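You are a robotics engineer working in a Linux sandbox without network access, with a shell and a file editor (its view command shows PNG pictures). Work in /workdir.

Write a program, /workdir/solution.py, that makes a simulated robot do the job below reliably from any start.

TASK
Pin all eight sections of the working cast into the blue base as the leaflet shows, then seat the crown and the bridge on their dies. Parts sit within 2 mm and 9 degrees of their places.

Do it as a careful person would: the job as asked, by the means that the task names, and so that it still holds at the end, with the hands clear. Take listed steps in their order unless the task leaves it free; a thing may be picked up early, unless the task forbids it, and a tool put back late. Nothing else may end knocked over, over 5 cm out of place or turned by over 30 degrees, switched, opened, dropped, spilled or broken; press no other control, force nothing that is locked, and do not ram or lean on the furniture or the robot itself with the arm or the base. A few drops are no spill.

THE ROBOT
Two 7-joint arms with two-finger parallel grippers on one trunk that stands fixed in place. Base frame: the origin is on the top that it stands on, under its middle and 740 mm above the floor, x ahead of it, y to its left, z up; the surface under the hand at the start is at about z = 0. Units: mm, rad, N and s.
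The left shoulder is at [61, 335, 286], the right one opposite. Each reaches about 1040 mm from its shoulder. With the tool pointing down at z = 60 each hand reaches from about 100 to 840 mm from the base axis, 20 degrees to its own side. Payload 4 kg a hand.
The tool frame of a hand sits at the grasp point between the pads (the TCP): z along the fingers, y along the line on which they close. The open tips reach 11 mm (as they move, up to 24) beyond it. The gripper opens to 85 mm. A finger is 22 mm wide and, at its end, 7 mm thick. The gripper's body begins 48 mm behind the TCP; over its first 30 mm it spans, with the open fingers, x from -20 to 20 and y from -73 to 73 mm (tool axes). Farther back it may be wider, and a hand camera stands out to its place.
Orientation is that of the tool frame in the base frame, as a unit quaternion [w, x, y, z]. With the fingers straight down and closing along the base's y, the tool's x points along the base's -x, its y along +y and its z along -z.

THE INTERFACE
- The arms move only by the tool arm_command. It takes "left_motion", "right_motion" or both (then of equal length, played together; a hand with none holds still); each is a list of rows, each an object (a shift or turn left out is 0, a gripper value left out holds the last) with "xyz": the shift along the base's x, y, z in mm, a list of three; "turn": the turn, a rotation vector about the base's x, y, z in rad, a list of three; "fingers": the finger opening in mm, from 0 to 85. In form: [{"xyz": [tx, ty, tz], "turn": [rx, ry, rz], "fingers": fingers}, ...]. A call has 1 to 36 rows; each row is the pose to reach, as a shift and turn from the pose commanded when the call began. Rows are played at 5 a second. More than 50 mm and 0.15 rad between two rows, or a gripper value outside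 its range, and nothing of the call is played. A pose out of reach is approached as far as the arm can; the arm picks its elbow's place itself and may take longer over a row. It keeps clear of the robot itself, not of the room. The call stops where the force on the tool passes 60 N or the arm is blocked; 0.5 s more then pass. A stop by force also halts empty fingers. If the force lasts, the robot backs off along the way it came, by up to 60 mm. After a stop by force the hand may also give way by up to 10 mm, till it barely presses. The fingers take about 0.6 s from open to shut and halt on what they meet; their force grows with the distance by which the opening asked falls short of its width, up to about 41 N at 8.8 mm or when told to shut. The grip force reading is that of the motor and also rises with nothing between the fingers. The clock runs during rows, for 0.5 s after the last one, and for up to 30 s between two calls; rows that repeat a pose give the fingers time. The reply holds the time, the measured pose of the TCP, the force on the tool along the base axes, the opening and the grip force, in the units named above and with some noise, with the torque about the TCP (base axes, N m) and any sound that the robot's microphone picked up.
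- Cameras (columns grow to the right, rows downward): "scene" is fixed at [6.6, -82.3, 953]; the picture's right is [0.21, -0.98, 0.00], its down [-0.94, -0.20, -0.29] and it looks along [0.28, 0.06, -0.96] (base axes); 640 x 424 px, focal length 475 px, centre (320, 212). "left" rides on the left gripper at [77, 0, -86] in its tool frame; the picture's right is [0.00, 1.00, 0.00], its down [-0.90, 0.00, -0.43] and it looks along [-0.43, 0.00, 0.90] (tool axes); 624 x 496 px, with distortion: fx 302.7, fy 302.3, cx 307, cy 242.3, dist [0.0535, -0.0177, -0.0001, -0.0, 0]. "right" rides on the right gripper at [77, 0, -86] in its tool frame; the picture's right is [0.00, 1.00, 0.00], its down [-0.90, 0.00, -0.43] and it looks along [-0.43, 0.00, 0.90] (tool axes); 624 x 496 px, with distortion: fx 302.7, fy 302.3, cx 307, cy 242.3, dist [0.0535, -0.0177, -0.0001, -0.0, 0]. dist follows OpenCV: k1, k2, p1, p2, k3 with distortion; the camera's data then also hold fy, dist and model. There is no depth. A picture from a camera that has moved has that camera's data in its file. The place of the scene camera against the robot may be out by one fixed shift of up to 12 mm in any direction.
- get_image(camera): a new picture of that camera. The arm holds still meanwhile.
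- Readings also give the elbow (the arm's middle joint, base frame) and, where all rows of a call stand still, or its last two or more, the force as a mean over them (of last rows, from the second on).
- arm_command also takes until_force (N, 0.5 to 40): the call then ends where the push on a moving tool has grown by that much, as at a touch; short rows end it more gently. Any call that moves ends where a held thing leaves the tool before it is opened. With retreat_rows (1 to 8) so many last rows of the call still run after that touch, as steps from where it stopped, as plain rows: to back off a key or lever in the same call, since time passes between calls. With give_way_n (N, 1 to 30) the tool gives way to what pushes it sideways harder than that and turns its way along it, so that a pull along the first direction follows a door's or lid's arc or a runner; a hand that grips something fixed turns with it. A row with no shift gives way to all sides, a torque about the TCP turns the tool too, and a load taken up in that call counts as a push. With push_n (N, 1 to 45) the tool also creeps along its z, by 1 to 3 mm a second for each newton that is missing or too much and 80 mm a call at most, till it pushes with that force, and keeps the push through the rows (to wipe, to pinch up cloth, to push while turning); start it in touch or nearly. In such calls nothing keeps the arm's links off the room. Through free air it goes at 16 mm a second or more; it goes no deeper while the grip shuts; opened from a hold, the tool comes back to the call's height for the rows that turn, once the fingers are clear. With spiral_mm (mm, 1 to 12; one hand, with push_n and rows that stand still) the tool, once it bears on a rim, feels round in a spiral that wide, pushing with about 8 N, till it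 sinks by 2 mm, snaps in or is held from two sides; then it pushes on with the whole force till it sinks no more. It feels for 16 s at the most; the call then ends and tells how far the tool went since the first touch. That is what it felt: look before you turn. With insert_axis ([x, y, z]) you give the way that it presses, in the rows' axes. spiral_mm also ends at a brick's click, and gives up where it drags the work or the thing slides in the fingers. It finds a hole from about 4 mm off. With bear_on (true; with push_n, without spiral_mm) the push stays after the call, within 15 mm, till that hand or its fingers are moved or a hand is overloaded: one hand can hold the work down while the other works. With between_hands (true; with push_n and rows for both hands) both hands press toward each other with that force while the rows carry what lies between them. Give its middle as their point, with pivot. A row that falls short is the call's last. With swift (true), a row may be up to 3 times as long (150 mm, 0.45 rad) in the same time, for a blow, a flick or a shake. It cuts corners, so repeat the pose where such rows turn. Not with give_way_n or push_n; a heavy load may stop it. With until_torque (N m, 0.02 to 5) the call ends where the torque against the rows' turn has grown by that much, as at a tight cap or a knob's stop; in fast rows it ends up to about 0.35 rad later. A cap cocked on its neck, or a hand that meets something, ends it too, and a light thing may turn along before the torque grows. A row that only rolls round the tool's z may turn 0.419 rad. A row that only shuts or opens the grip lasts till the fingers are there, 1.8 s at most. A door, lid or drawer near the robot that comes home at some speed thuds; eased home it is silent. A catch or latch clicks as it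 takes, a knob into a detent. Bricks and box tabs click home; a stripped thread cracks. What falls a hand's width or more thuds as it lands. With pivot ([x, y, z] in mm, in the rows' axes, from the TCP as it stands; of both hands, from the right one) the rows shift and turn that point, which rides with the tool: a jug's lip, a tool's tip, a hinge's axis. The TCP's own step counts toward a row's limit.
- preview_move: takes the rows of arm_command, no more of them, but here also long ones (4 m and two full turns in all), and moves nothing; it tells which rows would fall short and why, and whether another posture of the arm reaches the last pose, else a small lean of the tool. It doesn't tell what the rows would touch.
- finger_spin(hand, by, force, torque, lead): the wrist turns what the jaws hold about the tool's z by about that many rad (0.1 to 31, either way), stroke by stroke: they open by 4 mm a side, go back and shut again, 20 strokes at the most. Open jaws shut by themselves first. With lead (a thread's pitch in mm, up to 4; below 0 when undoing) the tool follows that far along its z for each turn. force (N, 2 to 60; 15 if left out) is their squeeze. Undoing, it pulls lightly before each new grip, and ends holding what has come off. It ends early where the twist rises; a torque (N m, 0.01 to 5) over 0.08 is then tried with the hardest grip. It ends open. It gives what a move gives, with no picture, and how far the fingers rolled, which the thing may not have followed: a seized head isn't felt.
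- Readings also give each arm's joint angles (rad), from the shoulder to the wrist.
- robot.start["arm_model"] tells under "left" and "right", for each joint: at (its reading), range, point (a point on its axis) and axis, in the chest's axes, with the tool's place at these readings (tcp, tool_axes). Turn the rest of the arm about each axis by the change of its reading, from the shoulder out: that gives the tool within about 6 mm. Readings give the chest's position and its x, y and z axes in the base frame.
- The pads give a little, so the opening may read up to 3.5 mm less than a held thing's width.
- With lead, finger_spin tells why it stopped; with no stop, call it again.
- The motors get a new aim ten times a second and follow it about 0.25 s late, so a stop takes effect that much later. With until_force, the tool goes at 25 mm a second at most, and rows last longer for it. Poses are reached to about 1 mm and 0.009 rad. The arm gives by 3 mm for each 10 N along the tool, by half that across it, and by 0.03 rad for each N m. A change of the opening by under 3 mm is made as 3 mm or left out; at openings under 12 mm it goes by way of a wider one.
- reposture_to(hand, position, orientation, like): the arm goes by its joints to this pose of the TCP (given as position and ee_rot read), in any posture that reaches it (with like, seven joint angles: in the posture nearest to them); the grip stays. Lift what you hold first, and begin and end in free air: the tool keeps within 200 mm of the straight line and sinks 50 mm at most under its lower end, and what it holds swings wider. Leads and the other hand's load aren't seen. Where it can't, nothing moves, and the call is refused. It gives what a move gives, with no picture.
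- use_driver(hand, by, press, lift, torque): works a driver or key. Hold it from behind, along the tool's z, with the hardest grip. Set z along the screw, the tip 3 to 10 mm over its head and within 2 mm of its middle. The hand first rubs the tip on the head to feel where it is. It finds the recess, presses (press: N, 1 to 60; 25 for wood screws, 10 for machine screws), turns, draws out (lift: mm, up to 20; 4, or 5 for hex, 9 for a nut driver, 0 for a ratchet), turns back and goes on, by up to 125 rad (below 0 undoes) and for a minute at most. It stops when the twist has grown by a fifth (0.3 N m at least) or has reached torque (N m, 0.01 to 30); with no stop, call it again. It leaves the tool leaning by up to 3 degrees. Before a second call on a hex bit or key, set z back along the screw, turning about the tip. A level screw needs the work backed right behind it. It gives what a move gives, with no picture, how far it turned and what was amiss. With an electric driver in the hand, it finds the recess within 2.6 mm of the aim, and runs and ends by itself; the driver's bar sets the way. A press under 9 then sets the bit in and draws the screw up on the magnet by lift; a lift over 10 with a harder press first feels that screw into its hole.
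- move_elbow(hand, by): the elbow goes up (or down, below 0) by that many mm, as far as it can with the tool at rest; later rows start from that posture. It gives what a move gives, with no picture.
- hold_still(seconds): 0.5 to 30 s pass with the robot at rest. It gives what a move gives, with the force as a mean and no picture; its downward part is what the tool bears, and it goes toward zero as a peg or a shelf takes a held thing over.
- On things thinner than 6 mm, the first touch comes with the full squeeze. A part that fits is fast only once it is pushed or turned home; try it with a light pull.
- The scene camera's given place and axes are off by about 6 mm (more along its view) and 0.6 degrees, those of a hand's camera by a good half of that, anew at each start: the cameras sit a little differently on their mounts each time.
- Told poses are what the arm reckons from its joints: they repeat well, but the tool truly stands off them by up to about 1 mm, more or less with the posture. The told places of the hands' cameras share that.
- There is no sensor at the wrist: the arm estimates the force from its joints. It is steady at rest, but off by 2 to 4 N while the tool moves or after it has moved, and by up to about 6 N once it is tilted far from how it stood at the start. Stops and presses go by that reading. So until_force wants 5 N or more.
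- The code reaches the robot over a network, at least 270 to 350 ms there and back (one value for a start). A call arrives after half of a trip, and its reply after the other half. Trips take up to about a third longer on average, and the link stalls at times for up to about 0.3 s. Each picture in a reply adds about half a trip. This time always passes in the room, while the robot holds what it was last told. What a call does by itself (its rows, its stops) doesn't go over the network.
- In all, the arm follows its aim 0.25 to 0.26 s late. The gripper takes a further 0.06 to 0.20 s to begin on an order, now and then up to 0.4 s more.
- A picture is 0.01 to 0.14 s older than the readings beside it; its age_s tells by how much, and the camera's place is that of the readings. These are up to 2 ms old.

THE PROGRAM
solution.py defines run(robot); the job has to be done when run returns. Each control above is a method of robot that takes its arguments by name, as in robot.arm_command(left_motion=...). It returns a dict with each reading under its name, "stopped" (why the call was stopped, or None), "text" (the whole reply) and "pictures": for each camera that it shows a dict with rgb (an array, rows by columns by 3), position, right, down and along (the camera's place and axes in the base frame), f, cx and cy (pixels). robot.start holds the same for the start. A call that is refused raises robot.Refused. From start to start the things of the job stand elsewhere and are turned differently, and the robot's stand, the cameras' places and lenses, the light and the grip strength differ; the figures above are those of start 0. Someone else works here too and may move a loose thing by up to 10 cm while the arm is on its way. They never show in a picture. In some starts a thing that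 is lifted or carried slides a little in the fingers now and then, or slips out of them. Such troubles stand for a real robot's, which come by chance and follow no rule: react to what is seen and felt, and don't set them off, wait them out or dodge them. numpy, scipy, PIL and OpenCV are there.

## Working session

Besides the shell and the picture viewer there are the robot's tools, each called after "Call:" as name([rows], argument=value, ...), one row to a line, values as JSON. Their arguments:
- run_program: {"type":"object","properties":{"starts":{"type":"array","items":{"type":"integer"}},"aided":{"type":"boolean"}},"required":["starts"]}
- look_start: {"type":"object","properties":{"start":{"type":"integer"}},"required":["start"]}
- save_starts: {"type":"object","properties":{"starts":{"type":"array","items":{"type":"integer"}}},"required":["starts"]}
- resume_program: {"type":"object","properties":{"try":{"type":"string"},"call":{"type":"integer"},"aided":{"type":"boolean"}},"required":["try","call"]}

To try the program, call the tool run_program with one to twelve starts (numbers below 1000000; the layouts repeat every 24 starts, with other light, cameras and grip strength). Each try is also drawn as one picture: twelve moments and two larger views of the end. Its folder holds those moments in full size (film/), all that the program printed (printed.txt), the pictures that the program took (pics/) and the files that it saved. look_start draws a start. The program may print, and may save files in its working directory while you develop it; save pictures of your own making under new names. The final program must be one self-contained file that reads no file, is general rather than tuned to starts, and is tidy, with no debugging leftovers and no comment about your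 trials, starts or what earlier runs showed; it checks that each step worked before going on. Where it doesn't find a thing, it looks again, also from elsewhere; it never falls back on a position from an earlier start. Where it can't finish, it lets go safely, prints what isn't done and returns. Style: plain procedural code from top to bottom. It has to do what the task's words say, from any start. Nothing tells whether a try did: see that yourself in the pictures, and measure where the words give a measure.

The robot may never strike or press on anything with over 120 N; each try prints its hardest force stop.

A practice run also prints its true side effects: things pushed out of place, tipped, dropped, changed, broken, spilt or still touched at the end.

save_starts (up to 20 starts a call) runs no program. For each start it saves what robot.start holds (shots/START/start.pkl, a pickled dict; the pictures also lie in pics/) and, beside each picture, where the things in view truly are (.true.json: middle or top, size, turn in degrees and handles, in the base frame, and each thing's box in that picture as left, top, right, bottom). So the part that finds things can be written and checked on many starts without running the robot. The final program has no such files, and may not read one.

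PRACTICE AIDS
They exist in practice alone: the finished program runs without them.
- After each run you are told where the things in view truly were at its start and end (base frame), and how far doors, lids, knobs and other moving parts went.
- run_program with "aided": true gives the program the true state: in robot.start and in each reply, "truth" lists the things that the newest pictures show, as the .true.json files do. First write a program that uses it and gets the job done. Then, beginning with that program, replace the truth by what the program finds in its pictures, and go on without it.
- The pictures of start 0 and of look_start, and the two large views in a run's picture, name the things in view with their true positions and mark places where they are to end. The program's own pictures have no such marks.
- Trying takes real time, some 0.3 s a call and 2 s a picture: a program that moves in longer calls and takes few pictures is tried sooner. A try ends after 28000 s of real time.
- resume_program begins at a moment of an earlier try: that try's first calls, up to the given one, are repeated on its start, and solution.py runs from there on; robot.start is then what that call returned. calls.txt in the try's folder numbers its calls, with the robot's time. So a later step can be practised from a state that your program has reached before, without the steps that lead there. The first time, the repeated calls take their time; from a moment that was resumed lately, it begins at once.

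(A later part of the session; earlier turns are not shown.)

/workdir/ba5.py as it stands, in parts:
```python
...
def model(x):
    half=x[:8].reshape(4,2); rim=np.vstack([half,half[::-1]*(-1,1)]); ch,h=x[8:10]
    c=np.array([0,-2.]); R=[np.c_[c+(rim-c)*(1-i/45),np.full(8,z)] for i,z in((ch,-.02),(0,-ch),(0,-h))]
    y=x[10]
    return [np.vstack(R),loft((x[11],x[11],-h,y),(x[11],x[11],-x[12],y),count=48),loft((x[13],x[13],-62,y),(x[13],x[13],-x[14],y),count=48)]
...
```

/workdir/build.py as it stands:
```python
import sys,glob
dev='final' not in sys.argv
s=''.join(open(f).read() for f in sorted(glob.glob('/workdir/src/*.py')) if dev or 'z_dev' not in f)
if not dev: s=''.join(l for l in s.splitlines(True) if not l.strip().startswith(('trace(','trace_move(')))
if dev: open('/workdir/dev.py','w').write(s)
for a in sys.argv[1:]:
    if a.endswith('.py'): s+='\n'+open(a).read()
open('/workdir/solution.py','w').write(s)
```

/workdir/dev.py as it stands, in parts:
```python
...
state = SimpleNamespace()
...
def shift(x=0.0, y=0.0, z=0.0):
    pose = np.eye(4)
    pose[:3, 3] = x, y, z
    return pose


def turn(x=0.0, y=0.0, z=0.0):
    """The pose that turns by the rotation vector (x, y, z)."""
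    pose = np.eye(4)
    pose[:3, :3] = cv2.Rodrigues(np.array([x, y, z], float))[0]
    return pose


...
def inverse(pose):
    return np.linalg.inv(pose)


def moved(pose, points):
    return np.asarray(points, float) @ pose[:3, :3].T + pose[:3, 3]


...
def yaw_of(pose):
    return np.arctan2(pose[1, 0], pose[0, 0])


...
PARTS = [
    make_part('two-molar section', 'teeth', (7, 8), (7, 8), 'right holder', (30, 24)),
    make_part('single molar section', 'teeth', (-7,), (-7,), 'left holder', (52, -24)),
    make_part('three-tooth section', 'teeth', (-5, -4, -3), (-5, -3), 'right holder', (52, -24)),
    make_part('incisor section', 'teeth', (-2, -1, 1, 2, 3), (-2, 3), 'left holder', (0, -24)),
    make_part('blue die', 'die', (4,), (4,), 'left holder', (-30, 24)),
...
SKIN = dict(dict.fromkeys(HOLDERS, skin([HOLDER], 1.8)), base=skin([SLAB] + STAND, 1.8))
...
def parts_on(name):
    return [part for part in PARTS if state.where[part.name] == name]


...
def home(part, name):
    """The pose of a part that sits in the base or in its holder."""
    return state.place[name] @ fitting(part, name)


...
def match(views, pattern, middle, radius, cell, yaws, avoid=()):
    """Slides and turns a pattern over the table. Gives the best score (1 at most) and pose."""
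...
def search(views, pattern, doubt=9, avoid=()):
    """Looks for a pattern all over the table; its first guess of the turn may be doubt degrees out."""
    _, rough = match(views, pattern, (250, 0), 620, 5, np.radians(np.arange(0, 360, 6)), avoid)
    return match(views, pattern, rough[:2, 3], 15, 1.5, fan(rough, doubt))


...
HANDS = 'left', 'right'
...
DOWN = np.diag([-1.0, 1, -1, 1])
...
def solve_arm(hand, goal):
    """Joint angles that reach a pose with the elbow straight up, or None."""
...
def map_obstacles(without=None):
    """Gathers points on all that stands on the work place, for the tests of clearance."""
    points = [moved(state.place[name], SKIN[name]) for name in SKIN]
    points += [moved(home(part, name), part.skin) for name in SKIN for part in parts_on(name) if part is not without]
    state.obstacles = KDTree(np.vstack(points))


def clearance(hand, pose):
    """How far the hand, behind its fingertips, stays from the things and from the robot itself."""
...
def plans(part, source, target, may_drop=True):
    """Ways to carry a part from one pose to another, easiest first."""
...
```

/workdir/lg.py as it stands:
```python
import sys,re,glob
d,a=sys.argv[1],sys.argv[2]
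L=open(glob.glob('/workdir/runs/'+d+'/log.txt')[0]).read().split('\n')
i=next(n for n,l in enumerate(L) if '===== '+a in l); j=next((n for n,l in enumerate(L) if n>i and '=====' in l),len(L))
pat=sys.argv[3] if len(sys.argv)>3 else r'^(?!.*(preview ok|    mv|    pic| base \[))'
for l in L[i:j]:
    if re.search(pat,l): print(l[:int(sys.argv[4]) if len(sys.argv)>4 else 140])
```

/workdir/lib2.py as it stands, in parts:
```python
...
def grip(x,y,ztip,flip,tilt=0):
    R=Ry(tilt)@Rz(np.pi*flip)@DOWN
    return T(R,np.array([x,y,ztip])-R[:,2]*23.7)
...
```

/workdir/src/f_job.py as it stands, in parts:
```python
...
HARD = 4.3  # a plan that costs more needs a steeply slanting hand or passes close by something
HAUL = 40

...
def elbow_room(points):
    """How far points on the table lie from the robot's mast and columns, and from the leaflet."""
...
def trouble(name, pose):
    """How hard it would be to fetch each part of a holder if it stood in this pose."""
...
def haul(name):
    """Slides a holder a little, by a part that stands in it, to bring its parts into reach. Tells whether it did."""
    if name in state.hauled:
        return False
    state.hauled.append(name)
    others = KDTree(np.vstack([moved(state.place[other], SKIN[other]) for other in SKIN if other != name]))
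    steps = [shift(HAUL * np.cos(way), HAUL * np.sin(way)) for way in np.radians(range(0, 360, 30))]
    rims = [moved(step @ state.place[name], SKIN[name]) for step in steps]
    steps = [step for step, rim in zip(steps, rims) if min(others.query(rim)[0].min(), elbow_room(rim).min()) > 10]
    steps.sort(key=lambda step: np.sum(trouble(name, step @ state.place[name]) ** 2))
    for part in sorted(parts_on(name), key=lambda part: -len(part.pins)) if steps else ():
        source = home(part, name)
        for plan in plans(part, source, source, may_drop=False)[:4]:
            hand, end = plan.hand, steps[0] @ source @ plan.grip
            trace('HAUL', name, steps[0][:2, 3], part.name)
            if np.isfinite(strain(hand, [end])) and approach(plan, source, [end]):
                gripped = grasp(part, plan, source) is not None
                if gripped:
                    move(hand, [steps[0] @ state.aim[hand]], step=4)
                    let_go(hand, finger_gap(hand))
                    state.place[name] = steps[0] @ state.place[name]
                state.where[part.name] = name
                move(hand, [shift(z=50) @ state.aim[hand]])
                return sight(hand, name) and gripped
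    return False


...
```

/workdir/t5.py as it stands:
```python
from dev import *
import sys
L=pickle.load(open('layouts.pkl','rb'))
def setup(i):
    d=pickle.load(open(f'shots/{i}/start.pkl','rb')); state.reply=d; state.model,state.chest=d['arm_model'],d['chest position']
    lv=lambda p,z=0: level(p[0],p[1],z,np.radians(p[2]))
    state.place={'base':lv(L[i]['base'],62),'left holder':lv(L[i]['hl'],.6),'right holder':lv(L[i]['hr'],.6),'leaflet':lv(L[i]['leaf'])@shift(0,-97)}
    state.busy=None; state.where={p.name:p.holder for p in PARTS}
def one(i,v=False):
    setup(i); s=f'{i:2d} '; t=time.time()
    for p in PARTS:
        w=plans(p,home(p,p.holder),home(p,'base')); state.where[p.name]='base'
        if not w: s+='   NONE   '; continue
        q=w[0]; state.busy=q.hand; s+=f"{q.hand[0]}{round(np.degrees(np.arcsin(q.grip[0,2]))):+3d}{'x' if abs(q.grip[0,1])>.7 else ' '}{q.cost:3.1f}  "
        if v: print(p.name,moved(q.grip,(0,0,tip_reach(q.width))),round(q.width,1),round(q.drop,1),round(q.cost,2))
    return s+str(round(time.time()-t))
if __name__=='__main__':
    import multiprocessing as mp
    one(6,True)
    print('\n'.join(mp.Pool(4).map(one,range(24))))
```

```bash
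cd /workdir && cat > t24.py <<'E'
from t5 import *
setup(3); state.busy='left'; name='right holder'; p=PARTS[2]; P=state.place[name]; print(P[:2,3],np.degrees(yaw_of(P)),home(p,name)[:2,3],state.place['base'][:2,3])
def f(a):
    d,yaw=a
    state.place[name]=shift(*d)@P@turn(z=np.radians(yaw)); o=f'{d} {yaw}'
    for p in PARTS[2],PARTS[8]:
        w=plans(p,home(p,name),home(p,'base')); o+=f" | {home(p,name)[:2,3].round()} "+(f"{w[0].hand} {w[0].cost:.1f} {w[0].grip[:3,2]}" if w else 'none')
    return o
import multiprocessing as mp
print('\n'.join(mp.Pool(2).map(f,[(d,y) for d in ((42,0),(36,21),(21,36),(36,-21)) for y in (-20,0,20)])))
state.place[name]=shift(42,0)@P; map_obstacles(p)
for hand in HANDS:
  for flip in 0,np.pi:
    for tilt in -32,-16,0,16,32:
        g=p.middle@turn(y=np.radians(tilt))@DOWN@shift(z=-20)@turn(z=flip); o=f'{hand} {flip:.0f} {tilt}'
        for T in home(p,name),home(p,'base'):
            j=solve_arm(hand,T@g); o+=f' | room {clearance(hand,T@g):.0f} {j if j is None else j.round(1)}'
        print(o)
print(np.array(state.model['right']['range']).T)
E
OMP_NUM_THREADS=1 python t24.py
```

```text
[ 173.44 -359.29] -95.0 [ 144.85 -408.99] [ 195.5 -153.5]
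(42, 0) -20 | [ 172. -396.] none | [ 216. -302.] left 2.6 [ 0.  0. -1.]
(42, 0) 0 | [ 187. -409.] left 5.0 [ 0.64 -0.09 -0.77] | [ 196. -305.] left 3.8 [ 0.  0. -1.]
(42, 0) 20 | [ 206. -416.] left 4.6 [ 0.53 -0.04 -0.85] | [ 179. -315.] left 4.2 [ 0.01 -0.28 -0.96]
(36, 21) -20 | [ 166. -375.] none | [ 210. -281.] left 2.6 [ 0.  0. -1.]
(36, 21) 0 | [ 181. -388.] none | [ 190. -284.] left 3.8 [ 0.  0. -1.]
(36, 21) 20 | [ 200. -395.] none | [ 173. -294.] left 4.2 [ 0.01 -0.28 -0.96]
(21, 36) -20 | [ 151. -360.] none | [ 195. -266.] left 2.8 [ 0.  0. -1.]
(21, 36) 0 | [ 166. -373.] none | [ 175. -269.] left 3.8 [ 0.  0. -1.]
(21, 36) 20 | [ 185. -380.] none | [ 158. -279.] left 4.2 [ 0.01 -0.28 -0.96]
(36, -21) -20 | [ 166. -417.] none | [ 210. -323.] left 2.9 [ 0.  0. -1.]
(36, -21) 0 | [ 181. -430.] none | [ 190. -326.] left 4.0 [ 0.01 -0.14 -0.99]
(36, -21) 20 | [ 200. -437.] none | [ 173. -336.] left 4.2 [ 0.01 -0.28 -0.96]
left 0 -32 | room 10 [ 1.3  1.   0.   1.3 -0.6  0.3 -2.3] | room 24 [ 0.9  0.7  0.   1.8 -0.8  0.8 -0.9]
left 0 -16 | room 14 [ 1.4  1.1  0.   0.9 -0.1  0.9 -2.8] | room 29 [ 1.1  0.6  0.   1.8 -0.4  0.7 -1.3]
left 0 0 | room 18 None | room 31 [ 1.3  0.6  0.   1.7  0.   0.8 -1.9]
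left 0 16 | room 23 None | room 29 [ 1.5  0.7  0.   1.6  0.3  1.  -2.2]
left 0 32 | room 25 None | room 23 [ 1.6  0.9  0.   1.5  0.5  1.2 -2.4]
left 3 -32 | room 10 [ 1.3  1.   0.   1.3 -0.6  0.3  0.9] | room 24 [ 0.9  0.7  0.   1.8 -0.8  0.8  2.3]
left 3 -16 | room 14 [ 1.4  1.1  0.   0.9 -0.1  0.9  0.4] | room 29 [ 1.1  0.6  0.   1.8 -0.4  0.7  1.8]
left 3 0 | room 18 None | room 31 [1.3 0.6 0.  1.7 0.  0.8 1.3]
left 3 16 | room 23 None | room 29 [1.5 0.7 0.  1.6 0.3 1.  0.9]
left 3 32 | room 25 None | room 20 [1.6 0.9 0.  1.5 0.5 1.2 0.7]
right 0 -32 | room 10 [ 0.6  0.7  0.   2.8 -1.6 -0.4  2.4] | room 24 [ 0.8  0.6  0.   2.  -0.2  1.  -0.2]
right 0 -16 | room 14 [ 0.1  0.6  0.   2.9 -0.9 -0.4  2.2] | room 29 [ 0.9  0.4  0.   2.3 -0.2  0.7 -0.2]
right 0 0 | room 18 [-0.6  0.4  0.   2.8 -0.  -0.1  2. ] | room 31 [ 1.   0.3  0.   2.5  0.   0.4 -0.5]
right 0 16 | room 23 [-1.   0.5  0.   2.6 -0.7  0.3  3.1] | room 29 [ 1.3  0.3  0.   2.7  1.7  0.2 -2.5]
right 0 32 | room 25 [-1.2  0.7  0.   2.4 -0.5  0.6  3.1] | room 24 [ 1.9  0.6  0.   2.9 -0.9 -0.7 -0.5]
right 3 -32 | room 10 [ 0.6  0.7  0.   2.8 -1.6 -0.4 -0.7] | room 24 [ 0.8  0.6  0.   2.  -0.2  1.   3. ]
right 3 -16 | room 14 [ 0.1  0.6  0.   2.9 -0.9 -0.4 -0.9] | room 29 [ 0.9  0.4  0.   2.3 -0.2  0.7  2.9]
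right 3 0 | room 18 [-0.6  0.4  0.   2.8 -0.  -0.1 -1.1] | room 31 [1.  0.3 0.  2.5 0.  0.4 2.6]
right 3 16 | room 23 [-1.   0.5  0.   2.6 -0.7  0.3 -0. ] | room 29 [1.3 0.3 0.  2.7 1.7 0.2 0.7]
right 3 32 | room 25 [-1.2  0.7  0.   2.4 -0.5  0.6 -0. ] | room 20 [ 1.9  0.6  0.   2.9 -0.9 -0.7  2.6]
[[-3.05 -2.2  -3.05  0.03 -3.05 -2.04 -3.05]
 [ 3.05  2.2   3.05  2.53  3.05  2.04  3.05]]
```

```bash
cd /workdir && python - <<'E'
p='src/f_job.py'; s=open(p).read()
s=s.replace("HAUL = 40","HAUL = 43  # a holder is slid this far, once at the most")
a=s.index("    steps = [shift(HAUL * np.cos(way)"); b=s.index("    for part in sorted(parts_on(name), key")
s=s[:a]+'''    place, options = state.place[name], []
    for way in np.radians(range(0, 360, 45)):
        for yaw in 0, 0.25, -0.25:
            pose = shift(HAUL * np.cos(way), HAUL * np.sin(way)) @ place @ turn(z=yaw)
            rim = moved(pose, SKIN[name])
            if min(others.query(rim)[0].min(), elbow_room(rim).min()) > 10:
                options.append((np.sum(trouble(name, pose) ** 2) + 25 * abs(yaw), pose @ inverse(place)))
    if not options:
        return False
    step = min(options, key=lambda option: option[0])[1]
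'''+s[b:]
s=s.replace(" if steps else ():",":").replace("steps[0][:2, 3]","(step @ place - place)[:2, 3], round(yaw_of(step), 2)").replace("steps[0]","step")
open(p,'w').write(s)
E
python build.py && cat > summ.py <<'E'
import sys,glob,re
N=lambda w:[float(x) for x in re.findall(r'-?\d+\.\d*',w)]
for d in sorted(glob.glob('/workdir/runs/'+sys.argv[1]+'*'),key=lambda d:int(d.split('start')[1])):
    try: L=open(d+'/log.txt').read().split('\n')
    except Exception as e: print(d,e); continue
    out=[]; end=False
    for l in L:
        w=l[7:]
        if w.startswith('====='): out.append(' |'+w[6:9]+':'); end='end' in w
        elif w.startswith('plan'): out.append(w.split()[2][0])
        elif w.startswith('LEFT'): out.append(' '+re.search(r'\] (\S+)',w).group(1))
        elif w.startswith('felt'): out.append(' felt'+w[5:].replace(' ',''))
        elif w.startswith('final'): out.append(' '+w[6:] if float(w[6:])<0.05 else '.')
        elif w.startswith('held'):
            n=N(w)
            if max(abs(n[0]),abs(n[2]))>1.0 or abs(n[4])>4: out.append(f' H({n[0]:.1f},{n[2]:.1f},{n[4]:.0f}°)')
        elif w.startswith('locate'):
            n=N(w)
            if max(n[-2:])<0.46 or max(abs(n[0]),abs(n[1]))>8: out.append(f' LOC({n[0]:.0f},{n[1]:.0f};{max(n[-2:])})')
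        elif w.startswith('sitting') and not end:
            n=N(w)
            if not re.search(r' 1 \[',w): out.append(f' S({n[0]},{max(n[1:])})')
        elif w.startswith('    mv'):
            if 'left the tool' in w: out.append(' SLIP')
            elif 'limit' in w or 'blocked' in w: out.append(' FORCE')
            if 'heard' in w: out.append(' HEARD')
        elif re.match('[A-Z]{3}|refused',w) or 'Error' in l: out.append(' <'+re.sub(r'array|\s+',' ',w if 'Error' not in l else l)[:60]+'>')
    print(d.split('_')[-1][5:],''.join(out),L[-2].split()[0],L[-2].split()[-1])
E
```

```text
(no output)
```

Call:
run_program(starts=[25,26,27,28,29,32,37,39], aided=true)

```text
start 25: the program ran to its end; ended at 969 s after 448 calls; force stops 0; side effects: none; picture: runs/025_start25/film.png
truly, at the start (base frame, mm): green-tipped die middle [185.0, 392.0, 23.0], turned -54.0 degrees; incisor section middle [213.0, 348.0, 26.0], turned -54.0 degrees; single molar section middle [246.0, 308.0, 24.0], turned -54.0 degrees; blue-tipped die middle [237.0, 403.0, 23.0], turned -54.0 degrees; metal crown middle [272.0, 354.0, 32.0], turned -54.0 degrees; zirconia bridge middle [105.0, 54.0, 32.0], turned -96.0 degrees; three-tooth section middle [94.0, -49.0, 26.0], turned -96.0 degrees; red-tipped die middle [150.0, 28.0, 23.0], turned -96.0 degrees; two-molar section middle [144.0, -32.0, 24.0], turned -96.0 degrees; leaflet middle [495.0, 172.0, 133.0], turned -94.0 degrees; die hardener bottle middle [562.0, -140.0, 55.0], turned -96.0 degrees; die holder middle [123.0, 1.0, 17.0], turned -96.0 degrees; die holder middle [235.0, 365.0, 17.0], turned -54.0 degrees; dowel pins box middle [542.0, -270.0, 25.0], turned -87.0 degrees
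truly, at the end (base frame, mm): green-tipped die middle [251.0, 170.0, 67.0], turned -10.0 degrees; incisor section middle [221.0, 196.0, 70.0], turned -82.0 degrees; single molar section middle [263.0, 231.0, 68.0], turned -176.0 degrees; blue-tipped die middle [234.0, 176.0, 67.0], turned -29.0 degrees; metal crown middle [252.0, 230.0, 82.0], turned -170.0 degrees; zirconia bridge middle [244.0, 173.0, 82.0], turned -20.0 degrees; toothless section middle [242.0, 172.0, 64.0], turned -18.0 degrees; three-tooth section middle [234.0, 224.0, 70.0], turned -150.0 degrees; red-tipped die middle [252.0, 230.0, 67.0], turned -170.0 degrees; two-molar section middle [269.0, 169.0, 68.0], turned -3.0 degrees
not done []

start 26: the program ran to its end; ended at 673 s after 327 calls; force stops 0; side effects: none; picture: runs/025_start26/film.png
truly, at the start (base frame, mm): green-tipped die middle [140.0, -73.0, 23.0], turned -115.0 degrees; incisor section middle [115.0, -119.0, 26.0], turned -115.0 degrees; single molar section middle [95.0, -167.0, 24.0], turned -115.0 degrees; blue-tipped die middle [174.0, -114.0, 23.0], turned -115.0 degrees; metal crown middle [148.0, -168.0, 32.0], turned -115.0 degrees; zirconia bridge middle [194.0, -345.0, 32.0], turned -91.0 degrees; toothless section middle [192.0, -396.0, 20.0], turned -91.0 degrees; three-tooth section middle [191.0, -448.0, 26.0], turned -91.0 degrees; red-tipped die middle [241.0, -367.0, 23.0], turned -91.0 degrees; two-molar section middle [240.0, -427.0, 24.0], turned -91.0 degrees; die hardener bottle middle [562.0, -540.0, 55.0], turned -96.0 degrees; leaflet middle [435.0, -204.0, 133.0], turned -80.0 degrees; dowel pins box middle [542.0, -670.0, 25.0], turned -87.0 degrees; die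 holder middle [217.0, -396.0, 17.0], turned -91.0 degrees
truly, at the end (base frame, mm): green-tipped die middle [252.0, -230.0, 67.0], turned -11.0 degrees; incisor section middle [222.0, -204.0, 70.0], turned -82.0 degrees; single molar section middle [263.0, -169.0, 68.0], turned -176.0 degrees; blue-tipped die middle [234.0, -224.0, 67.0], turned -29.0 degrees; metal crown middle [251.0, -170.0, 82.0], turned -171.0 degrees; zirconia bridge middle [244.0, -227.0, 82.0], turned -19.0 degrees; toothless section middle [242.0, -228.0, 64.0], turned -18.0 degrees; three-tooth section middle [234.0, -177.0, 70.0], turned -150.0 degrees; red-tipped die middle [251.0, -170.0, 67.0], turned -170.0 degrees; two-molar section middle [269.0, -232.0, 68.0], turned -4.0 degrees; dowel pins box middle [542.0, -670.0, 25.0], turned -87.0 degrees
not done []

start 27: the program ran to its end; ended at 671 s after 312 calls; force stops 0; side effects: none; picture: runs/025_start27/film.png
truly, at the start (base frame, mm): green-tipped die middle [190.0, 129.0, 23.0], turned -119.0 degrees; incisor section middle [163.0, 84.0, 26.0], turned -119.0 degrees; single molar section middle [140.0, 38.0, 24.0], turned -119.0 degrees; blue-tipped die middle [222.0, 87.0, 23.0], turned -119.0 degrees; metal crown middle [193.0, 34.0, 32.0], turned -119.0 degrees; zirconia bridge middle [156.0, -306.0, 32.0], turned -95.0 degrees; toothless section middle [151.0, -357.0, 20.0], turned -95.0 degrees; three-tooth section middle [145.0, -409.0, 26.0], turned -95.0 degrees; red-tipped die middle [201.0, -332.0, 23.0], turned -95.0 degrees; two-molar section middle [195.0, -391.0, 24.0], turned -95.0 degrees; dowel pins box middle [492.0, -620.0, 25.0], turned -87.0 degrees; die hardener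 bottle middle [512.0, -490.0, 55.0], turned -96.0 degrees; leaflet middle [393.0, -213.0, 133.0], turned -91.0 degrees; die holder middle [175.0, -359.0, 17.0], turned -95.0 degrees
truly, at the end (base frame, mm): green-tipped die middle [202.0, -180.0, 67.0], turned -10.0 degrees; incisor section middle [172.0, -154.0, 70.0], turned -82.0 degrees; single molar section middle [213.0, -119.0, 68.0], turned -177.0 degrees; blue-tipped die middle [184.0, -174.0, 67.0], turned -28.0 degrees; metal crown middle [201.0, -121.0, 82.0], turned -170.0 degrees; zirconia bridge middle [194.0, -178.0, 82.0], turned -19.0 degrees; toothless section middle [190.0, -357.0, 20.0], turned -92.0 degrees; three-tooth section middle [189.0, -409.0, 26.0], turned -95.0 degrees; red-tipped die middle [201.0, -120.0, 67.0], turned -170.0 degrees; two-molar section middle [219.0, -181.0, 68.0], turned -3.0 degrees; dowel pins box middle [492.0, -620.0, 25.0], turned -87.0 degrees; die hardener bottle middle [512.0, -490.0, 55.0], turned -96.0 degrees
not done ['three-tooth section', 'toothless section']

start 28: the program ran to its end; ended at 876 s after 388 calls; force stops 0; side effects: none; picture: runs/025_start28/film.png
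truly, at the start (base frame, mm): green-tipped die middle [37.0, -123.0, 23.0], turned -41.0 degrees; incisor section middle [75.0, -160.0, 26.0], turned -41.0 degrees; single molar section middle [116.0, -192.0, 24.0], turned -41.0 degrees; blue-tipped die middle [85.0, -102.0, 23.0], turned -41.0 degrees; metal crown middle [131.0, -141.0, 32.0], turned -41.0 degrees; zirconia bridge middle [280.0, -409.0, 32.0], turned -10.0 degrees; toothless section middle [330.0, -418.0, 20.0], turned -10.0 degrees; three-tooth section middle [382.0, -427.0, 26.0], turned -10.0 degrees; red-tipped die middle [309.0, -365.0, 23.0], turned -10.0 degrees; two-molar section middle [368.0, -376.0, 24.0], turned -10.0 degrees; leaflet middle [383.0, -87.0, 133.0], turned -58.0 degrees; die holder middle [335.0, -394.0, 17.0], turned -10.0 degrees; die hardener bottle middle [708.0, -197.0, 55.0], turned -51.0 degrees
truly, at the end (base frame, mm): green-tipped die middle [270.0, -197.0, 67.0], turned 35.0 degrees; incisor section middle [230.0, -200.0, 70.0], turned -37.0 degrees; single molar section middle [234.0, -146.0, 68.0], turned -132.0 degrees; blue-tipped die middle [253.0, -205.0, 67.0], turned 16.0 degrees; metal crown middle [227.0, -155.0, 82.0], turned -125.0 degrees; zirconia bridge middle [263.0, -200.0, 82.0], turned 24.0 degrees; toothless section middle [261.0, -202.0, 64.0], turned 26.0 degrees; three-tooth section middle [220.0, -171.0, 70.0], turned -105.0 degrees; red-tipped die middle [227.0, -155.0, 67.0], turned -125.0 degrees; two-molar section middle [283.0, -186.0, 68.0], turned 42.0 degrees
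not done []

start 29: the program ran to its end; ended at 729 s after 351 calls; force stops 0; side effects: none; picture: runs/025_start29/film.png
truly, at the start (base frame, mm): green-tipped die middle [14.0, -131.0, 23.0], turned -42.0 degrees; incisor section middle [51.0, -168.0, 26.0], turned -42.0 degrees; single molar section middle [91.0, -200.0, 24.0], turned -42.0 degrees; zirconia bridge middle [199.0, -327.0, 32.0], turned -40.0 degrees; toothless section middle [238.0, -360.0, 20.0], turned -40.0 degrees; three-tooth section middle [278.0, -394.0, 26.0], turned -40.0 degrees; red-tipped die middle [246.0, -304.0, 23.0], turned -40.0 degrees; two-molar section middle [292.0, -343.0, 24.0], turned -40.0 degrees; leaflet middle [332.0, 23.0, 133.0], turned -38.0 degrees; die hardener bottle middle [708.0, -197.0, 55.0], turned -51.0 degrees; die holder middle [254.0, -342.0, 17.0], turned -40.0 degrees
truly, at the end (base frame, mm): green-tipped die middle [270.0, -197.0, 67.0], turned 35.0 degrees; incisor section middle [230.0, -200.0, 70.0], turned -38.0 degrees; single molar section middle [235.0, -145.0, 68.0], turned -131.0 degrees; blue-tipped die middle [254.0, -205.0, 67.0], turned 16.0 degrees; metal crown middle [227.0, -155.0, 82.0], turned -126.0 degrees; zirconia bridge middle [263.0, -200.0, 82.0], turned 24.0 degrees; toothless section middle [261.0, -202.0, 64.0], turned 26.0 degrees; three-tooth section middle [219.0, -172.0, 70.0], turned -105.0 degrees; red-tipped die middle [227.0, -155.0, 67.0], turned -125.0 degrees; two-molar section middle [283.0, -186.0, 68.0], turned 42.0 degrees
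not done []

start 32: the program ran to its end; ended at 658 s after 332 calls; force stops 0; side effects: none; picture: runs/025_start32/film.png
truly, at the start (base frame, mm): green-tipped die middle [164.0, -23.0, 23.0], turned -73.0 degrees; incisor section middle [176.0, -73.0, 26.0], turned -73.0 degrees; single molar section middle [194.0, -122.0, 24.0], turned -73.0 degrees; blue-tipped die middle [216.0, -30.0, 23.0], turned -73.0 degrees; metal crown middle [234.0, -87.0, 32.0], turned -73.0 degrees; zirconia bridge middle [262.0, -308.0, 32.0], turned -114.0 degrees; toothless section middle [241.0, -355.0, 20.0], turned -114.0 degrees; three-tooth section middle [219.0, -402.0, 26.0], turned -114.0 degrees; red-tipped die middle [297.0, -347.0, 23.0], turned -114.0 degrees; two-molar section middle [272.0, -401.0, 24.0], turned -114.0 degrees; die hardener bottle middle [562.0, -540.0, 55.0], turned -96.0 degrees; dowel pins box middle [542.0, -670.0, 25.0], turned -87.0 degrees; leaflet middle [466.0, -237.0, 133.0], turned -87.0 degrees; die holder middle [263.0, -364.0, 17.0], turned -114.0 degrees; die holder middle [202.0, -65.0, 17.0], turned -73.0 degrees
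truly, at the end (base frame, mm): green-tipped die middle [252.0, -230.0, 67.0], turned -10.0 degrees; incisor section middle [221.0, -204.0, 70.0], turned -83.0 degrees; single molar section middle [263.0, -169.0, 68.0], turned -176.0 degrees; blue-tipped die middle [234.0, -224.0, 67.0], turned -29.0 degrees; metal crown middle [251.0, -171.0, 82.0], turned -170.0 degrees; zirconia bridge middle [244.0, -228.0, 82.0], turned -20.0 degrees; toothless section middle [242.0, -228.0, 64.0], turned -19.0 degrees; three-tooth section middle [234.0, -177.0, 70.0], turned -150.0 degrees; red-tipped die middle [251.0, -170.0, 67.0], turned -170.0 degrees; two-molar section middle [269.0, -232.0, 68.0], turned -4.0 degrees; dowel pins box middle [542.0, -670.0, 25.0], turned -87.0 degrees
not done []

start 37: the program ran to its end; ended at 941 s after 409 calls; force stops 0; side effects: none; picture: runs/025_start37/film.png
truly, at the start (base frame, mm): green-tipped die middle [242.0, 13.0, 23.0], turned -117.0 degrees; incisor section middle [215.0, -32.0, 26.0], turned -117.0 degrees; single molar section middle [194.0, -79.0, 24.0], turned -117.0 degrees; blue-tipped die middle [274.0, -28.0, 23.0], turned -117.0 degrees; zirconia bridge middle [219.0, -362.0, 32.0], turned -89.0 degrees; toothless section middle [220.0, -413.0, 20.0], turned -89.0 degrees; red-tipped die middle [268.0, -383.0, 23.0], turned -89.0 degrees; die hardener bottle middle [562.0, -540.0, 55.0], turned -96.0 degrees; dowel pins box middle [542.0, -670.0, 25.0], turned -87.0 degrees; leaflet middle [467.0, -238.0, 133.0], turned -93.0 degrees; die holder middle [244.0, -413.0, 17.0], turned -89.0 degrees; die holder middle [240.0, -44.0, 17.0], turned -117.0 degrees
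truly, at the end (base frame, mm): green-tipped die middle [251.0, -230.0, 67.0], turned -10.0 degrees; incisor section middle [221.0, -204.0, 70.0], turned -83.0 degrees; single molar section middle [263.0, -169.0, 68.0], turned -177.0 degrees; blue-tipped die middle [234.0, -224.0, 67.0], turned -28.0 degrees; metal crown middle [251.0, -170.0, 82.0], turned -171.0 degrees; zirconia bridge middle [244.0, -227.0, 82.0], turned -20.0 degrees; toothless section middle [242.0, -228.0, 64.0], turned -19.0 degrees; three-tooth section middle [234.0, -177.0, 70.0], turned -150.0 degrees; red-tipped die middle [251.0, -170.0, 67.0], turned -171.0 degrees; two-molar section middle [269.0, -232.0, 68.0], turned -3.0 degrees; die holder middle [272.0, -441.0, 17.0], turned -88.0 degrees; dowel pins box middle [542.0, -670.0, 25.0], turned -87.0 degrees
not done []

start 39: the program ran to its end; ended at 429 s after 171 calls; force stops 0; side effects: none; picture: runs/025_start39/film.png
truly, at the start (base frame, mm): green-tipped die middle [131.0, -39.0, 23.0], turned -100.0 degrees; incisor section middle [119.0, -90.0, 26.0], turned -100.0 degrees; single molar section middle [113.0, -142.0, 24.0], turned -100.0 degrees; blue-tipped die middle [174.0, -69.0, 23.0], turned -100.0 degrees; metal crown middle [164.0, -129.0, 32.0], turned -100.0 degrees; zirconia bridge middle [289.0, -341.0, 32.0], turned -96.0 degrees; toothless section middle [284.0, -392.0, 20.0], turned -96.0 degrees; three-tooth section middle [279.0, -444.0, 26.0], turned -96.0 degrees; red-tipped die middle [335.0, -367.0, 23.0], turned -96.0 degrees; two-molar section middle [329.0, -427.0, 24.0], turned -96.0 degrees; die hardener bottle middle [562.0, -540.0, 55.0], turned -96.0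 degrees; dowel pins box middle [542.0, -670.0, 25.0], turned -87.0 degrees; leaflet middle [490.0, -189.0, 133.0], turned -93.0 degrees; die holder middle [308.0, -395.0, 17.0], turned -96.0 degrees
truly, at the end (base frame, mm): green-tipped die middle [131.0, -39.0, 23.0], turned -99.0 degrees; incisor section middle [156.0, -57.0, 33.0], turned -16.0 degrees; blue-tipped die middle [175.0, -70.0, 24.0], turned -107.0 degrees; metal crown middle [164.0, -129.0, 32.0], turned -100.0 degrees; zirconia bridge middle [289.0, -341.0, 32.0], turned -96.0 degrees; toothless section middle [284.0, -392.0, 20.0], turned -96.0 degrees; red-tipped die middle [335.0, -367.0, 23.0], turned -96.0 degrees; two-molar section middle [269.0, -231.0, 68.0], turned -4.0 degrees; die holder middle [146.0, -95.0, 17.0], turned -100.0 degrees; die holder middle [308.0, -394.0, 17.0], turned -96.0 degrees; leaflet middle [490.0, -189.0, 133.0], turned -93.0 degrees; dowel pins box middle [542.0, -670.0, 25.0], turned -87.0 degrees
CRASH  if origin else find(part)
                                               ~~~~^^^^^^
  File "solution.py", line 1505, in find
    spots = stray_spots(views_round(middle, rise=170), part, middle)
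  File "solution.py", line 698, in stray_spots
    seen, unknown = np.sum([colour_at(view, part, points) for view in views], 0)
    ^^^^^^^^^^^^^
TypeError: cannot unpack non-iterable numpy.float64 object
```

```bash
cd /workdir && python summ.py 025; wc -l solution.py; python lg.py 025_start39 single '.' 190 | grep -v 'preview ok' | head -70
```

```text
25  |two:l H(1.1,0.0,-0°) felt[2.1.8] 0.2 |sin:r felt[1.21.3] 0.3 |thr:r 0.1 |inc:r -0.1 |blu:r 0.8 |too:rrllll <HAUL right holder [43. -0.] -0.0 toothless section>r <HAUL right holder [43. -0.] -0.0 toothless section>r <HAUL right holder [43. -0.] -0.0 toothless section>l <HAUL right holder [43. -0.] -0.0 toothless section>l <HAUL right holder [43. -0.] -0.0 red die>rr 5.4 |gre:r 3.3 |red:r H(-1.1,0.0,0°) felt[-0.3-0.2] 4.6 |bri:r -0.1 |cro:r -0.2 S(0.57,0.28) |end:.......... 969.3 144
26  <HAUL right holder [30.41 30.41] 0.0 two-molar section>l |two:l -0.2 |sin:l -0.2 |thr:l -0.1 |inc:l 0.0 |blu:l -0.0 |too:l 6.8 |gre:l 4.4 |red:l 5.1 |bri:l H(-1.6,-0.1,-2°) 0.5 |cro:l H(-1.8,-0.0,-0°) felt[-0.2-0.] -1.0 |end:..... 0.04.... 672.7 175
27  <HAUL right holder [43. 0.] -0.0 two-molar section>l <HAUL right holder [43. 0.] -0.0 two-molar section>l <HAUL right holder [43. 0.] -0.0 two-molar section>l <HAUL right holder [43. 0.] -0.0 two-molar section>l <HAUL right holder [43. 0.] -0.0 three-tooth section>r |two:l -0.1 |sin:l 0.1 |thr: |inc:l -0.0 |blu:l 0.3 |too: |gre:l 5.7 |red:l -0.1 |bri:l 0.3 |cro:l -0.1 |end:........ 670.5 133
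28  |two:r -0.1 |sin:l 0.1 |thr:r 0.2 |inc:l 0.2 |blu:l H(1.1,0.0,0°) felt[0.70.6] 0.0 |too:r 5.8 |gre:l 3.9 |red:l 1.5 |bri:r H(-1.1,-0.0,0°) felt[0.60.9] -0.9 |cro:l 0.1 S(0.56,0.31) |end:.......... 875.6 55
29  |two:l -0.2 |sin:l H(-2.3,-0.0,-3°) felt[0.30.3] -0.1 |thr:l 0.1 |inc:l 0.0 |blu:l -0.4 |too:l 4.9 |gre:l 4.3 S(0.64,0.38) |red:l 4.5 |bri:l -0.0 |cro:l H(-1.1,-0.0,-0°) felt[-0.3-0.3] -0.6 |end:.... -0.06.. -0.11.. 729.2 56
32  |two:l 0.0 |sin:l -0.1 |thr:l 0.1 |inc:l 0.1 |blu:l 0.1 |too:l 4.9 |gre:l 4.6 |red:l H(1.5,0.0,-0°) felt[1.71.5] 3.9 |bri:l -0.2 |cro:l -0.1 S(0.56,0.35) |end:.......... 657.4 54
37  |two:r 0.6 |sin:r -0.3 |thr:llll <HAUL right holder [ 30.41 -30.41] -0.0 three-tooth section>rr felt[0.1-0.1] -0.2 |inc:l -0.1 |blu:l 0.0 |too:r H(-1.0,0.0,0°) felt[-0.2-0.1] 2.7 |gre:ll 4.9 |red:r 5.1 |bri:r H(1.1,-0.3,3°) 0.7 |cro:r -0.2 S(0.57,0.37) |end:.......... 940.5 176
39  |two:r -0.3 |sin:l H(1.1,-0.0,0°) felt[1.61.6] 0.0 |thr:r -0.4 |inc:l SLIP <LOST [ 146.7 -122.3 0. ]> <TypeError: cannot unpack non-iterable numpy.float64 object> 428.4 38
1642 solution.py
 225.3 ===== single molar section
 225.3 plan 1.67 left [ 0.  0. -1.] [-0.02  0.02 25.95] 14.6 0.0
 230.0     mv r [ 269.5 -230.6  379.9] [-0.2  0.1 -0.1] F [-1.8, 1.1, -0.4] gap 70.4 0.1  
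 236.4     mv r [ 279.7 -660.1  379.9] [-0.3 -0.1 -0.1] F [-0.8, 1.1, 1.2] gap 70.4 0.0  
 244.6     mv l [ 111.4 -143.1  380. ] [-0.4  0.1  0. ] F [-0.5, -0.7, 1.2] gap 85.1 0.1  
 247.3     mv l [ 111.4 -143.2  144. ] [-0.4  0.   0. ] F [-0.4, -0.7, 0.9] gap 85.1 0.2  
 249.0     mv l [ 111.5 -143.4  144.4] [-0.2 -0.2  0.4] F [-0.5, -0.6, 0.9] gap 70.4 0.1  
 249.0     pic 19
 249.0 locate left holder [-1.47  0.9   0.  ] 0.22 0.75 0.75
 251.5     mv l [ 111.5 -143.4  144.4] [-0.2 -0.2  0.4] F [-0.5, -0.7, 0.9] gap 22.7 0.1  
 252.8     mv l [ 113.4 -141.7  138.9] [ 0.3  0.4 -0.1] F [-0.3, -0.8, 1.2] gap 22.7 0.0  
 256.3     mv l [ 113.4 -141.9   79.4] [ 0.3  0.2 -0.6] F [-1.1, -0.7, 0.4] gap 22.7 0.1  
 256.3     pic 20
 256.3 locate left holder [-0.14  0.29  0.  ] -0.0 0.74 0.74
 258.4     mv l [ 113.3 -142.2   74.9] [-0.1 -0.2 -0.1] F [-1.3, -0.1, 0.6] gap 22.7 0.1  
 260.7     mv l [ 113.6 -141.7   44.2] [0.2 0.3 0.2] F [-0.9, -0.8, 0.2] gap 22.7 0.1  
 262.1     mv l [ 113.6 -141.6   44. ] [0.2 0.4 0. ] F [-0.9, -0.7, 0.2] gap 16.8 0.1  
 263.6     mv l [ 113.6 -141.7   44. ] [0.2 0.3 0. ] F [-0.9, -0.8, 0.1] gap 14.7 19.9  
 265.4     mv l [ 113.4 -142.4   60.5] [-0.  -0.4  0.5] F [-0.6, -0.7, 0.0] gap 14.7 19.5  
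 269.6     mv l [ 263.3 -168.1  131.7] [-0.2  0.3 -0.3] F [-0.9, -0.1, 0.3] gap 14.4 19.5  
 271.6     mv l [ 212.2 -202.1  131.8] [-0.4 -0.1 -0.1] F [-1.4, -1.0, 1.1] gap 14.4 19.6  
 271.6     pic 21
 271.6 held [ 1.14 -0.   -0.  ] [-0.    0.03  0.05] 0.63 0.83
 271.6 base [0. 0.] 0.0 0
 274.5     mv l [ 261.6 -189.7  131.4] [ 0.6  0.4 -0.5] F [-0.6, -1.0, 0.9] gap 14.4 19.5  
 282.3     mv l [ 261.1 -190.   100.6] [0.1 0.1 6.6] F [-1.4, -1.0, 1.0] gap 14.4 19.8 TOUCH 
 283.6     mv l [ 261.2 -189.9  106. ] [0.1 0.2 0.4] F [-1.2, -1.2, 0.3] gap 14.4 19.9  
 287.5     mv l [ 261.3 -190.   100.6] [0.3 0.1 6.6] F [-0.4, -1.1, 1.1] gap 14.4 19.7 TOUCH 
 287.5 felt [1.6 1.6]
 289.3     mv l [ 212.5 -201.9  131.9] [0.  0.1 0. ] F [-1.4, -0.9, 1.1] gap 14.4 20.0  
 289.3 held [ 0.2  -0.01 -0.01] [-0.    0.97  0.06] 0.66 0.91
 291.1     mv l [ 263.  -167.8  119.3] [-0.2  0.6 -0.3] F [-1.0, -2.6, 0.3] gap 14.4 19.7  
 291.1     pic 22
 291.1 base [0.29 0.43] -0.05 10
 293.1     mv l [ 264.4 -168.9  116.9] [ 0.7 -0.2  0.3] F [-0.2, -2.6, 0.2] gap 14.4 19.2  
 300.1     mv l [ 263.9 -168.6   89.6] [0.2 0.1 2. ] F [1.1, -1.1, 4.5] gap 14.4 20.2  
 300.1 LEFT single molar section [-0.  0.] 0.0 [-0.21 -0.09  0.  ]
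 302.3     mv l [ 263.7 -168.7   89.3] [0.  0.  1.7] F [-1.6, -1.8, 0.6] gap 15.7 0.2  
 303.6     mv l [ 263.8 -168.8   89.5] [ 0.1 -0.1  1.9] F [-1.6, -1.8, 0.6] gap 20.8 0.0  
 305.4     mv l [ 262.7 -168.5  127.5] [-0.3  0.2 -0.1] F [-0.4, 0.0, 1.1] gap 20.8 0.0  
 307.2     mv l [ 262.8 -168.4  127.5] [-0.1  0.3 -0.1] F [-0.4, -0.1, 1.1] gap 70.1 0.1  
 307.2     pic 23
 307.2 base [0.24 0.15] 0.01 10
 307.2 sitting single molar section 1 [0.67 0.48 0.42 0.36 0.22]
```

```bash
cd /workdir && python lg.py 025_start39 incisor '.' 230 | tail -32 | grep -v File | head -24; echo; grep -A3 -E 'HAUL' runs/025_start27/log.txt | grep -E 'HAUL|preview|plan' | cut -c1-260; grep -h 'preview' runs/025_start{25,37,27}/log.txt | grep -v 'preview ok' | cut -c1-230 | head -30
```

```text
 407.9     mv l [117.9 -90.4 143.6] [-0.3 -0.  -0.1] F [-1.2, -1.1, 1.7] gap 26.9 0.1  
 409.3     mv l [118.  -91.  139.1] [ 0.2 -0.4  0.4] F [-1.0, -1.3, 1.6] gap 26.9 0.1  
 412.8     mv l [117.4 -90.6  79.7] [-0.4  0.  -0.1] F [-1.1, -1.1, 0.6] gap 26.9 0.0  
 412.8     pic 30
 412.8 locate left holder [-0.05  0.27  0.  ] -0.03 0.64 0.63
 414.9     mv l [118.5 -90.4  74.7] [ 0.4  0.2 -0.1] F [-1.1, -1.5, 0.2] gap 26.9 0.0  
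 417.2     mv l [118.3 -90.8  43.7] [ 0.2 -0.2 -0.1] F [-0.6, -2.0, 1.6] gap 26.9 0.1  
 418.6     mv l [118.3 -90.9  44. ] [ 0.2 -0.3  0.2] F [-0.7, -2.0, 1.6] gap 20.8 0.1  
 420.2     mv l [118.2 -90.8  44. ] [ 0.1 -0.2  0.2] F [-0.6, -2.0, 1.7] gap 18.4 18.4  
 421.9     mv l [118.6 -90.6  59.3] [ 0.5  0.  -0.5] F [-1.4, -1.2, 0.6] gap 18.4 18.6  
 423.5     mv l [ 146.6 -122.6  136.5] [-73.3  81.2   4.5] F [-0.8, -1.3, 1.2] gap 14.1 0.0 stopped in row 4 (left hand): the held thing left the tool; the commanded pose is now the measured one 
 425.1     mv l [ 146.7 -122.4  136.1] [ 0.1  0.2 -0.4] F [-0.8, -1.4, 1.1] gap 11.2 0.1  
 426.8     mv l [ 146.7 -122.4  136. ] [ 0.1  0.2 -0.5] F [-0.8, -1.4, 1.0] gap 9.1 0.1  
 428.4     mv l [ 146.7 -122.3  136.4] [ 0.1  0.3 -0.1] F [-0.9, -1.6, 0.9] gap 6.4 0.1  
 428.4 LOST [ 146.7 -122.3    0. ]
Traceback (most recent call last):

 146.6 HAUL right holder [43.  0.] -0.0 two-molar section
 146.6 plan 1.66 left [ 0.14  0.   -0.99] [-3.15  0.02 27.2 ] 14.7 0.0
 185.3 HAUL right holder [43.  0.] -0.0 two-molar section
 185.3 plan 2.24 left [ 0.28  0.   -0.96] [-6.68  0.02 28.02] 14.7 0.0
 186.4 HAUL right holder [43.  0.] -0.0 two-molar section
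 186.4 plan 2.33 left [ 0.14  0.   -0.99] [-3.15  0.02 27.2 ] 14.7 0.0
 196.5 HAUL right holder [43.  0.] -0.0 two-molar section
 196.5 plan 2.82 left [ 0.28  0.   -0.96] [-6.68  0.02 28.02] 14.7 0.0
 197.6 HAUL right holder [43.  0.] -0.0 three-tooth section
 197.6 plan 4.77 right [-0.64 -0.07 -0.77] [15.68  0.78 26.85] 15.1 0.0
 441.4 preview right hand would fall short: row 9 (row 9: the arm would meet the robot's body; short by 17.0 mm and 0.0 rad; another posture of the arm reaches the last pose)
 454.2 preview right hand would fall short: row 2 (row 2: the arm would meet the robot's body; short by 17.0 mm and 0.0 rad; another posture of the arm reaches the last pose)
 454.2 preview right hand would fall short: row 6 (row 6: the arm would meet the robot's body; short by 16.0 mm and 0.0 rad; another posture of the arm reaches the last pose)
 461.5 preview right hand would fall short: row 2 (row 2: the arm would meet the robot's body; short by 16.0 mm and 0.0 rad; another posture of the arm reaches the last pose)
 482.2 preview left hand would fall short: row 2 (row 2: the arm would meet the robot's body; short by 17.0 mm and 0.0 rad; another posture of the arm reaches the last pose)
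 482.2 preview left hand would fall short: row 6 (row 6: the arm would meet the robot's body; short by 17.0 mm and 0.0 rad; another posture of the arm reaches the last pose)
 489.7 preview left hand would fall short: row 2 (row 2: the arm would meet the robot's body; short by 16.0 mm and 0.0 rad; another posture of the arm reaches the last pose)
 489.7 preview left hand would fall short: row 9 (row 9: the arm would meet the robot's body; short by 17.0 mm and 0.0 rad; another posture of the arm reaches the last pose)
 505.5 preview left hand would fall short: row 2, 10, 11, 12 (row 2: the arm would meet the robot's body; short by 17.0 mm and 0.0 rad; another posture of the arm reaches the last pose)
 505.5 preview left hand would fall short: row 6, 14, 15 (row 6: the arm would meet the robot's body; short by 17.0 mm and 0.0 rad; another posture of the arm reaches the last pose)
 513.0 preview left hand would fall short: row 2, 10, 11 (row 2: the arm would meet the robot's body; short by 15.0 mm and 0.0 rad; another posture of the arm reaches the last pose)
 563.2 preview right hand would fall short: row 2 (row 2: the arm would meet the robot's body; short by 18.0 mm and 0.0 rad; another posture of the arm reaches the last pose)
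 563.2 preview right hand would fall short: row 6 (row 6: the arm would meet the robot's body; short by 18.0 mm and 0.0 rad; another posture of the arm reaches the last pose)
 570.3 preview right hand would fall short: row 2 (row 2: the arm would meet the robot's body; short by 18.0 mm and 0.0 rad; another posture of the arm reaches the last pose)
 590.9 preview left hand would fall short: row 2 (row 2: the arm would meet the robot's body; short by 18.0 mm and 0.0 rad; another posture of the arm reaches the last pose)
 590.9 preview left hand would fall short: row 6 (row 6: the arm would meet the robot's body; short by 18.0 mm and 0.0 rad; another posture of the arm reaches the last pose)
 598.5 preview left hand would fall short: row 2 (row 2: the arm would meet the robot's body; short by 18.0 mm and 0.0 rad; another posture of the arm reaches the last pose)
 908.6 preview right hand would fall short: row 6, 7, 8, 9 (row 6: joint 7 at its end (1 is at the shoulder); short by 1.0 mm and 1.623 rad; another posture of the arm reaches the last pose)
 144.5 preview right hand would fall short: row 8, 9, 10, 11, 12, 13, 14, 15, 16, 17, 18, 19, 20 (row 8: joint 6, 7 at its end (1 is at the shoulder); short by 6.0 mm and 1.047 rad; another posture of the arm reache
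 283.5 preview left hand would fall short: row 9, 10, 11, 12, 13, 14 (row 9: joint 4 at its end (1 is at the shoulder); short by 32.0 mm and 4.974 rad; another posture of the arm reaches the last pose)
 636.8 preview left hand would fall short: row 10, 11, 12, 13 (row 10: the arm would meet the robot's body; short by 7.0 mm and 1.414 rad; another posture of the arm reaches the last pose)
 636.8 preview left hand would fall short: row 6, 7, 8, 9, 10, 11 (row 6: the arm would meet the robot's body; short by 0.0 mm and 1.292 rad; another posture of the arm reaches the last pose)
 875.7 preview right hand would fall short: row 6, 7 (row 6: joint 6, 7 at its end (1 is at the shoulder); short by 2.0 mm and 0.541 rad; another posture of the arm reaches the last pose)
  55.2 preview right hand would fall short: row 7 (row 7: joint 6, 7 at its end (1 is at the shoulder); short by 2.0 mm and 0.175 rad; another posture of the arm reaches the last pose)
 444.6 preview left hand would fall short: row 16, 17, 18 (row 16: joint 6, 7 at its end (1 is at the shoulder); short by 13.0 mm and 1.344 rad; another posture of the arm reaches the last pose)
```

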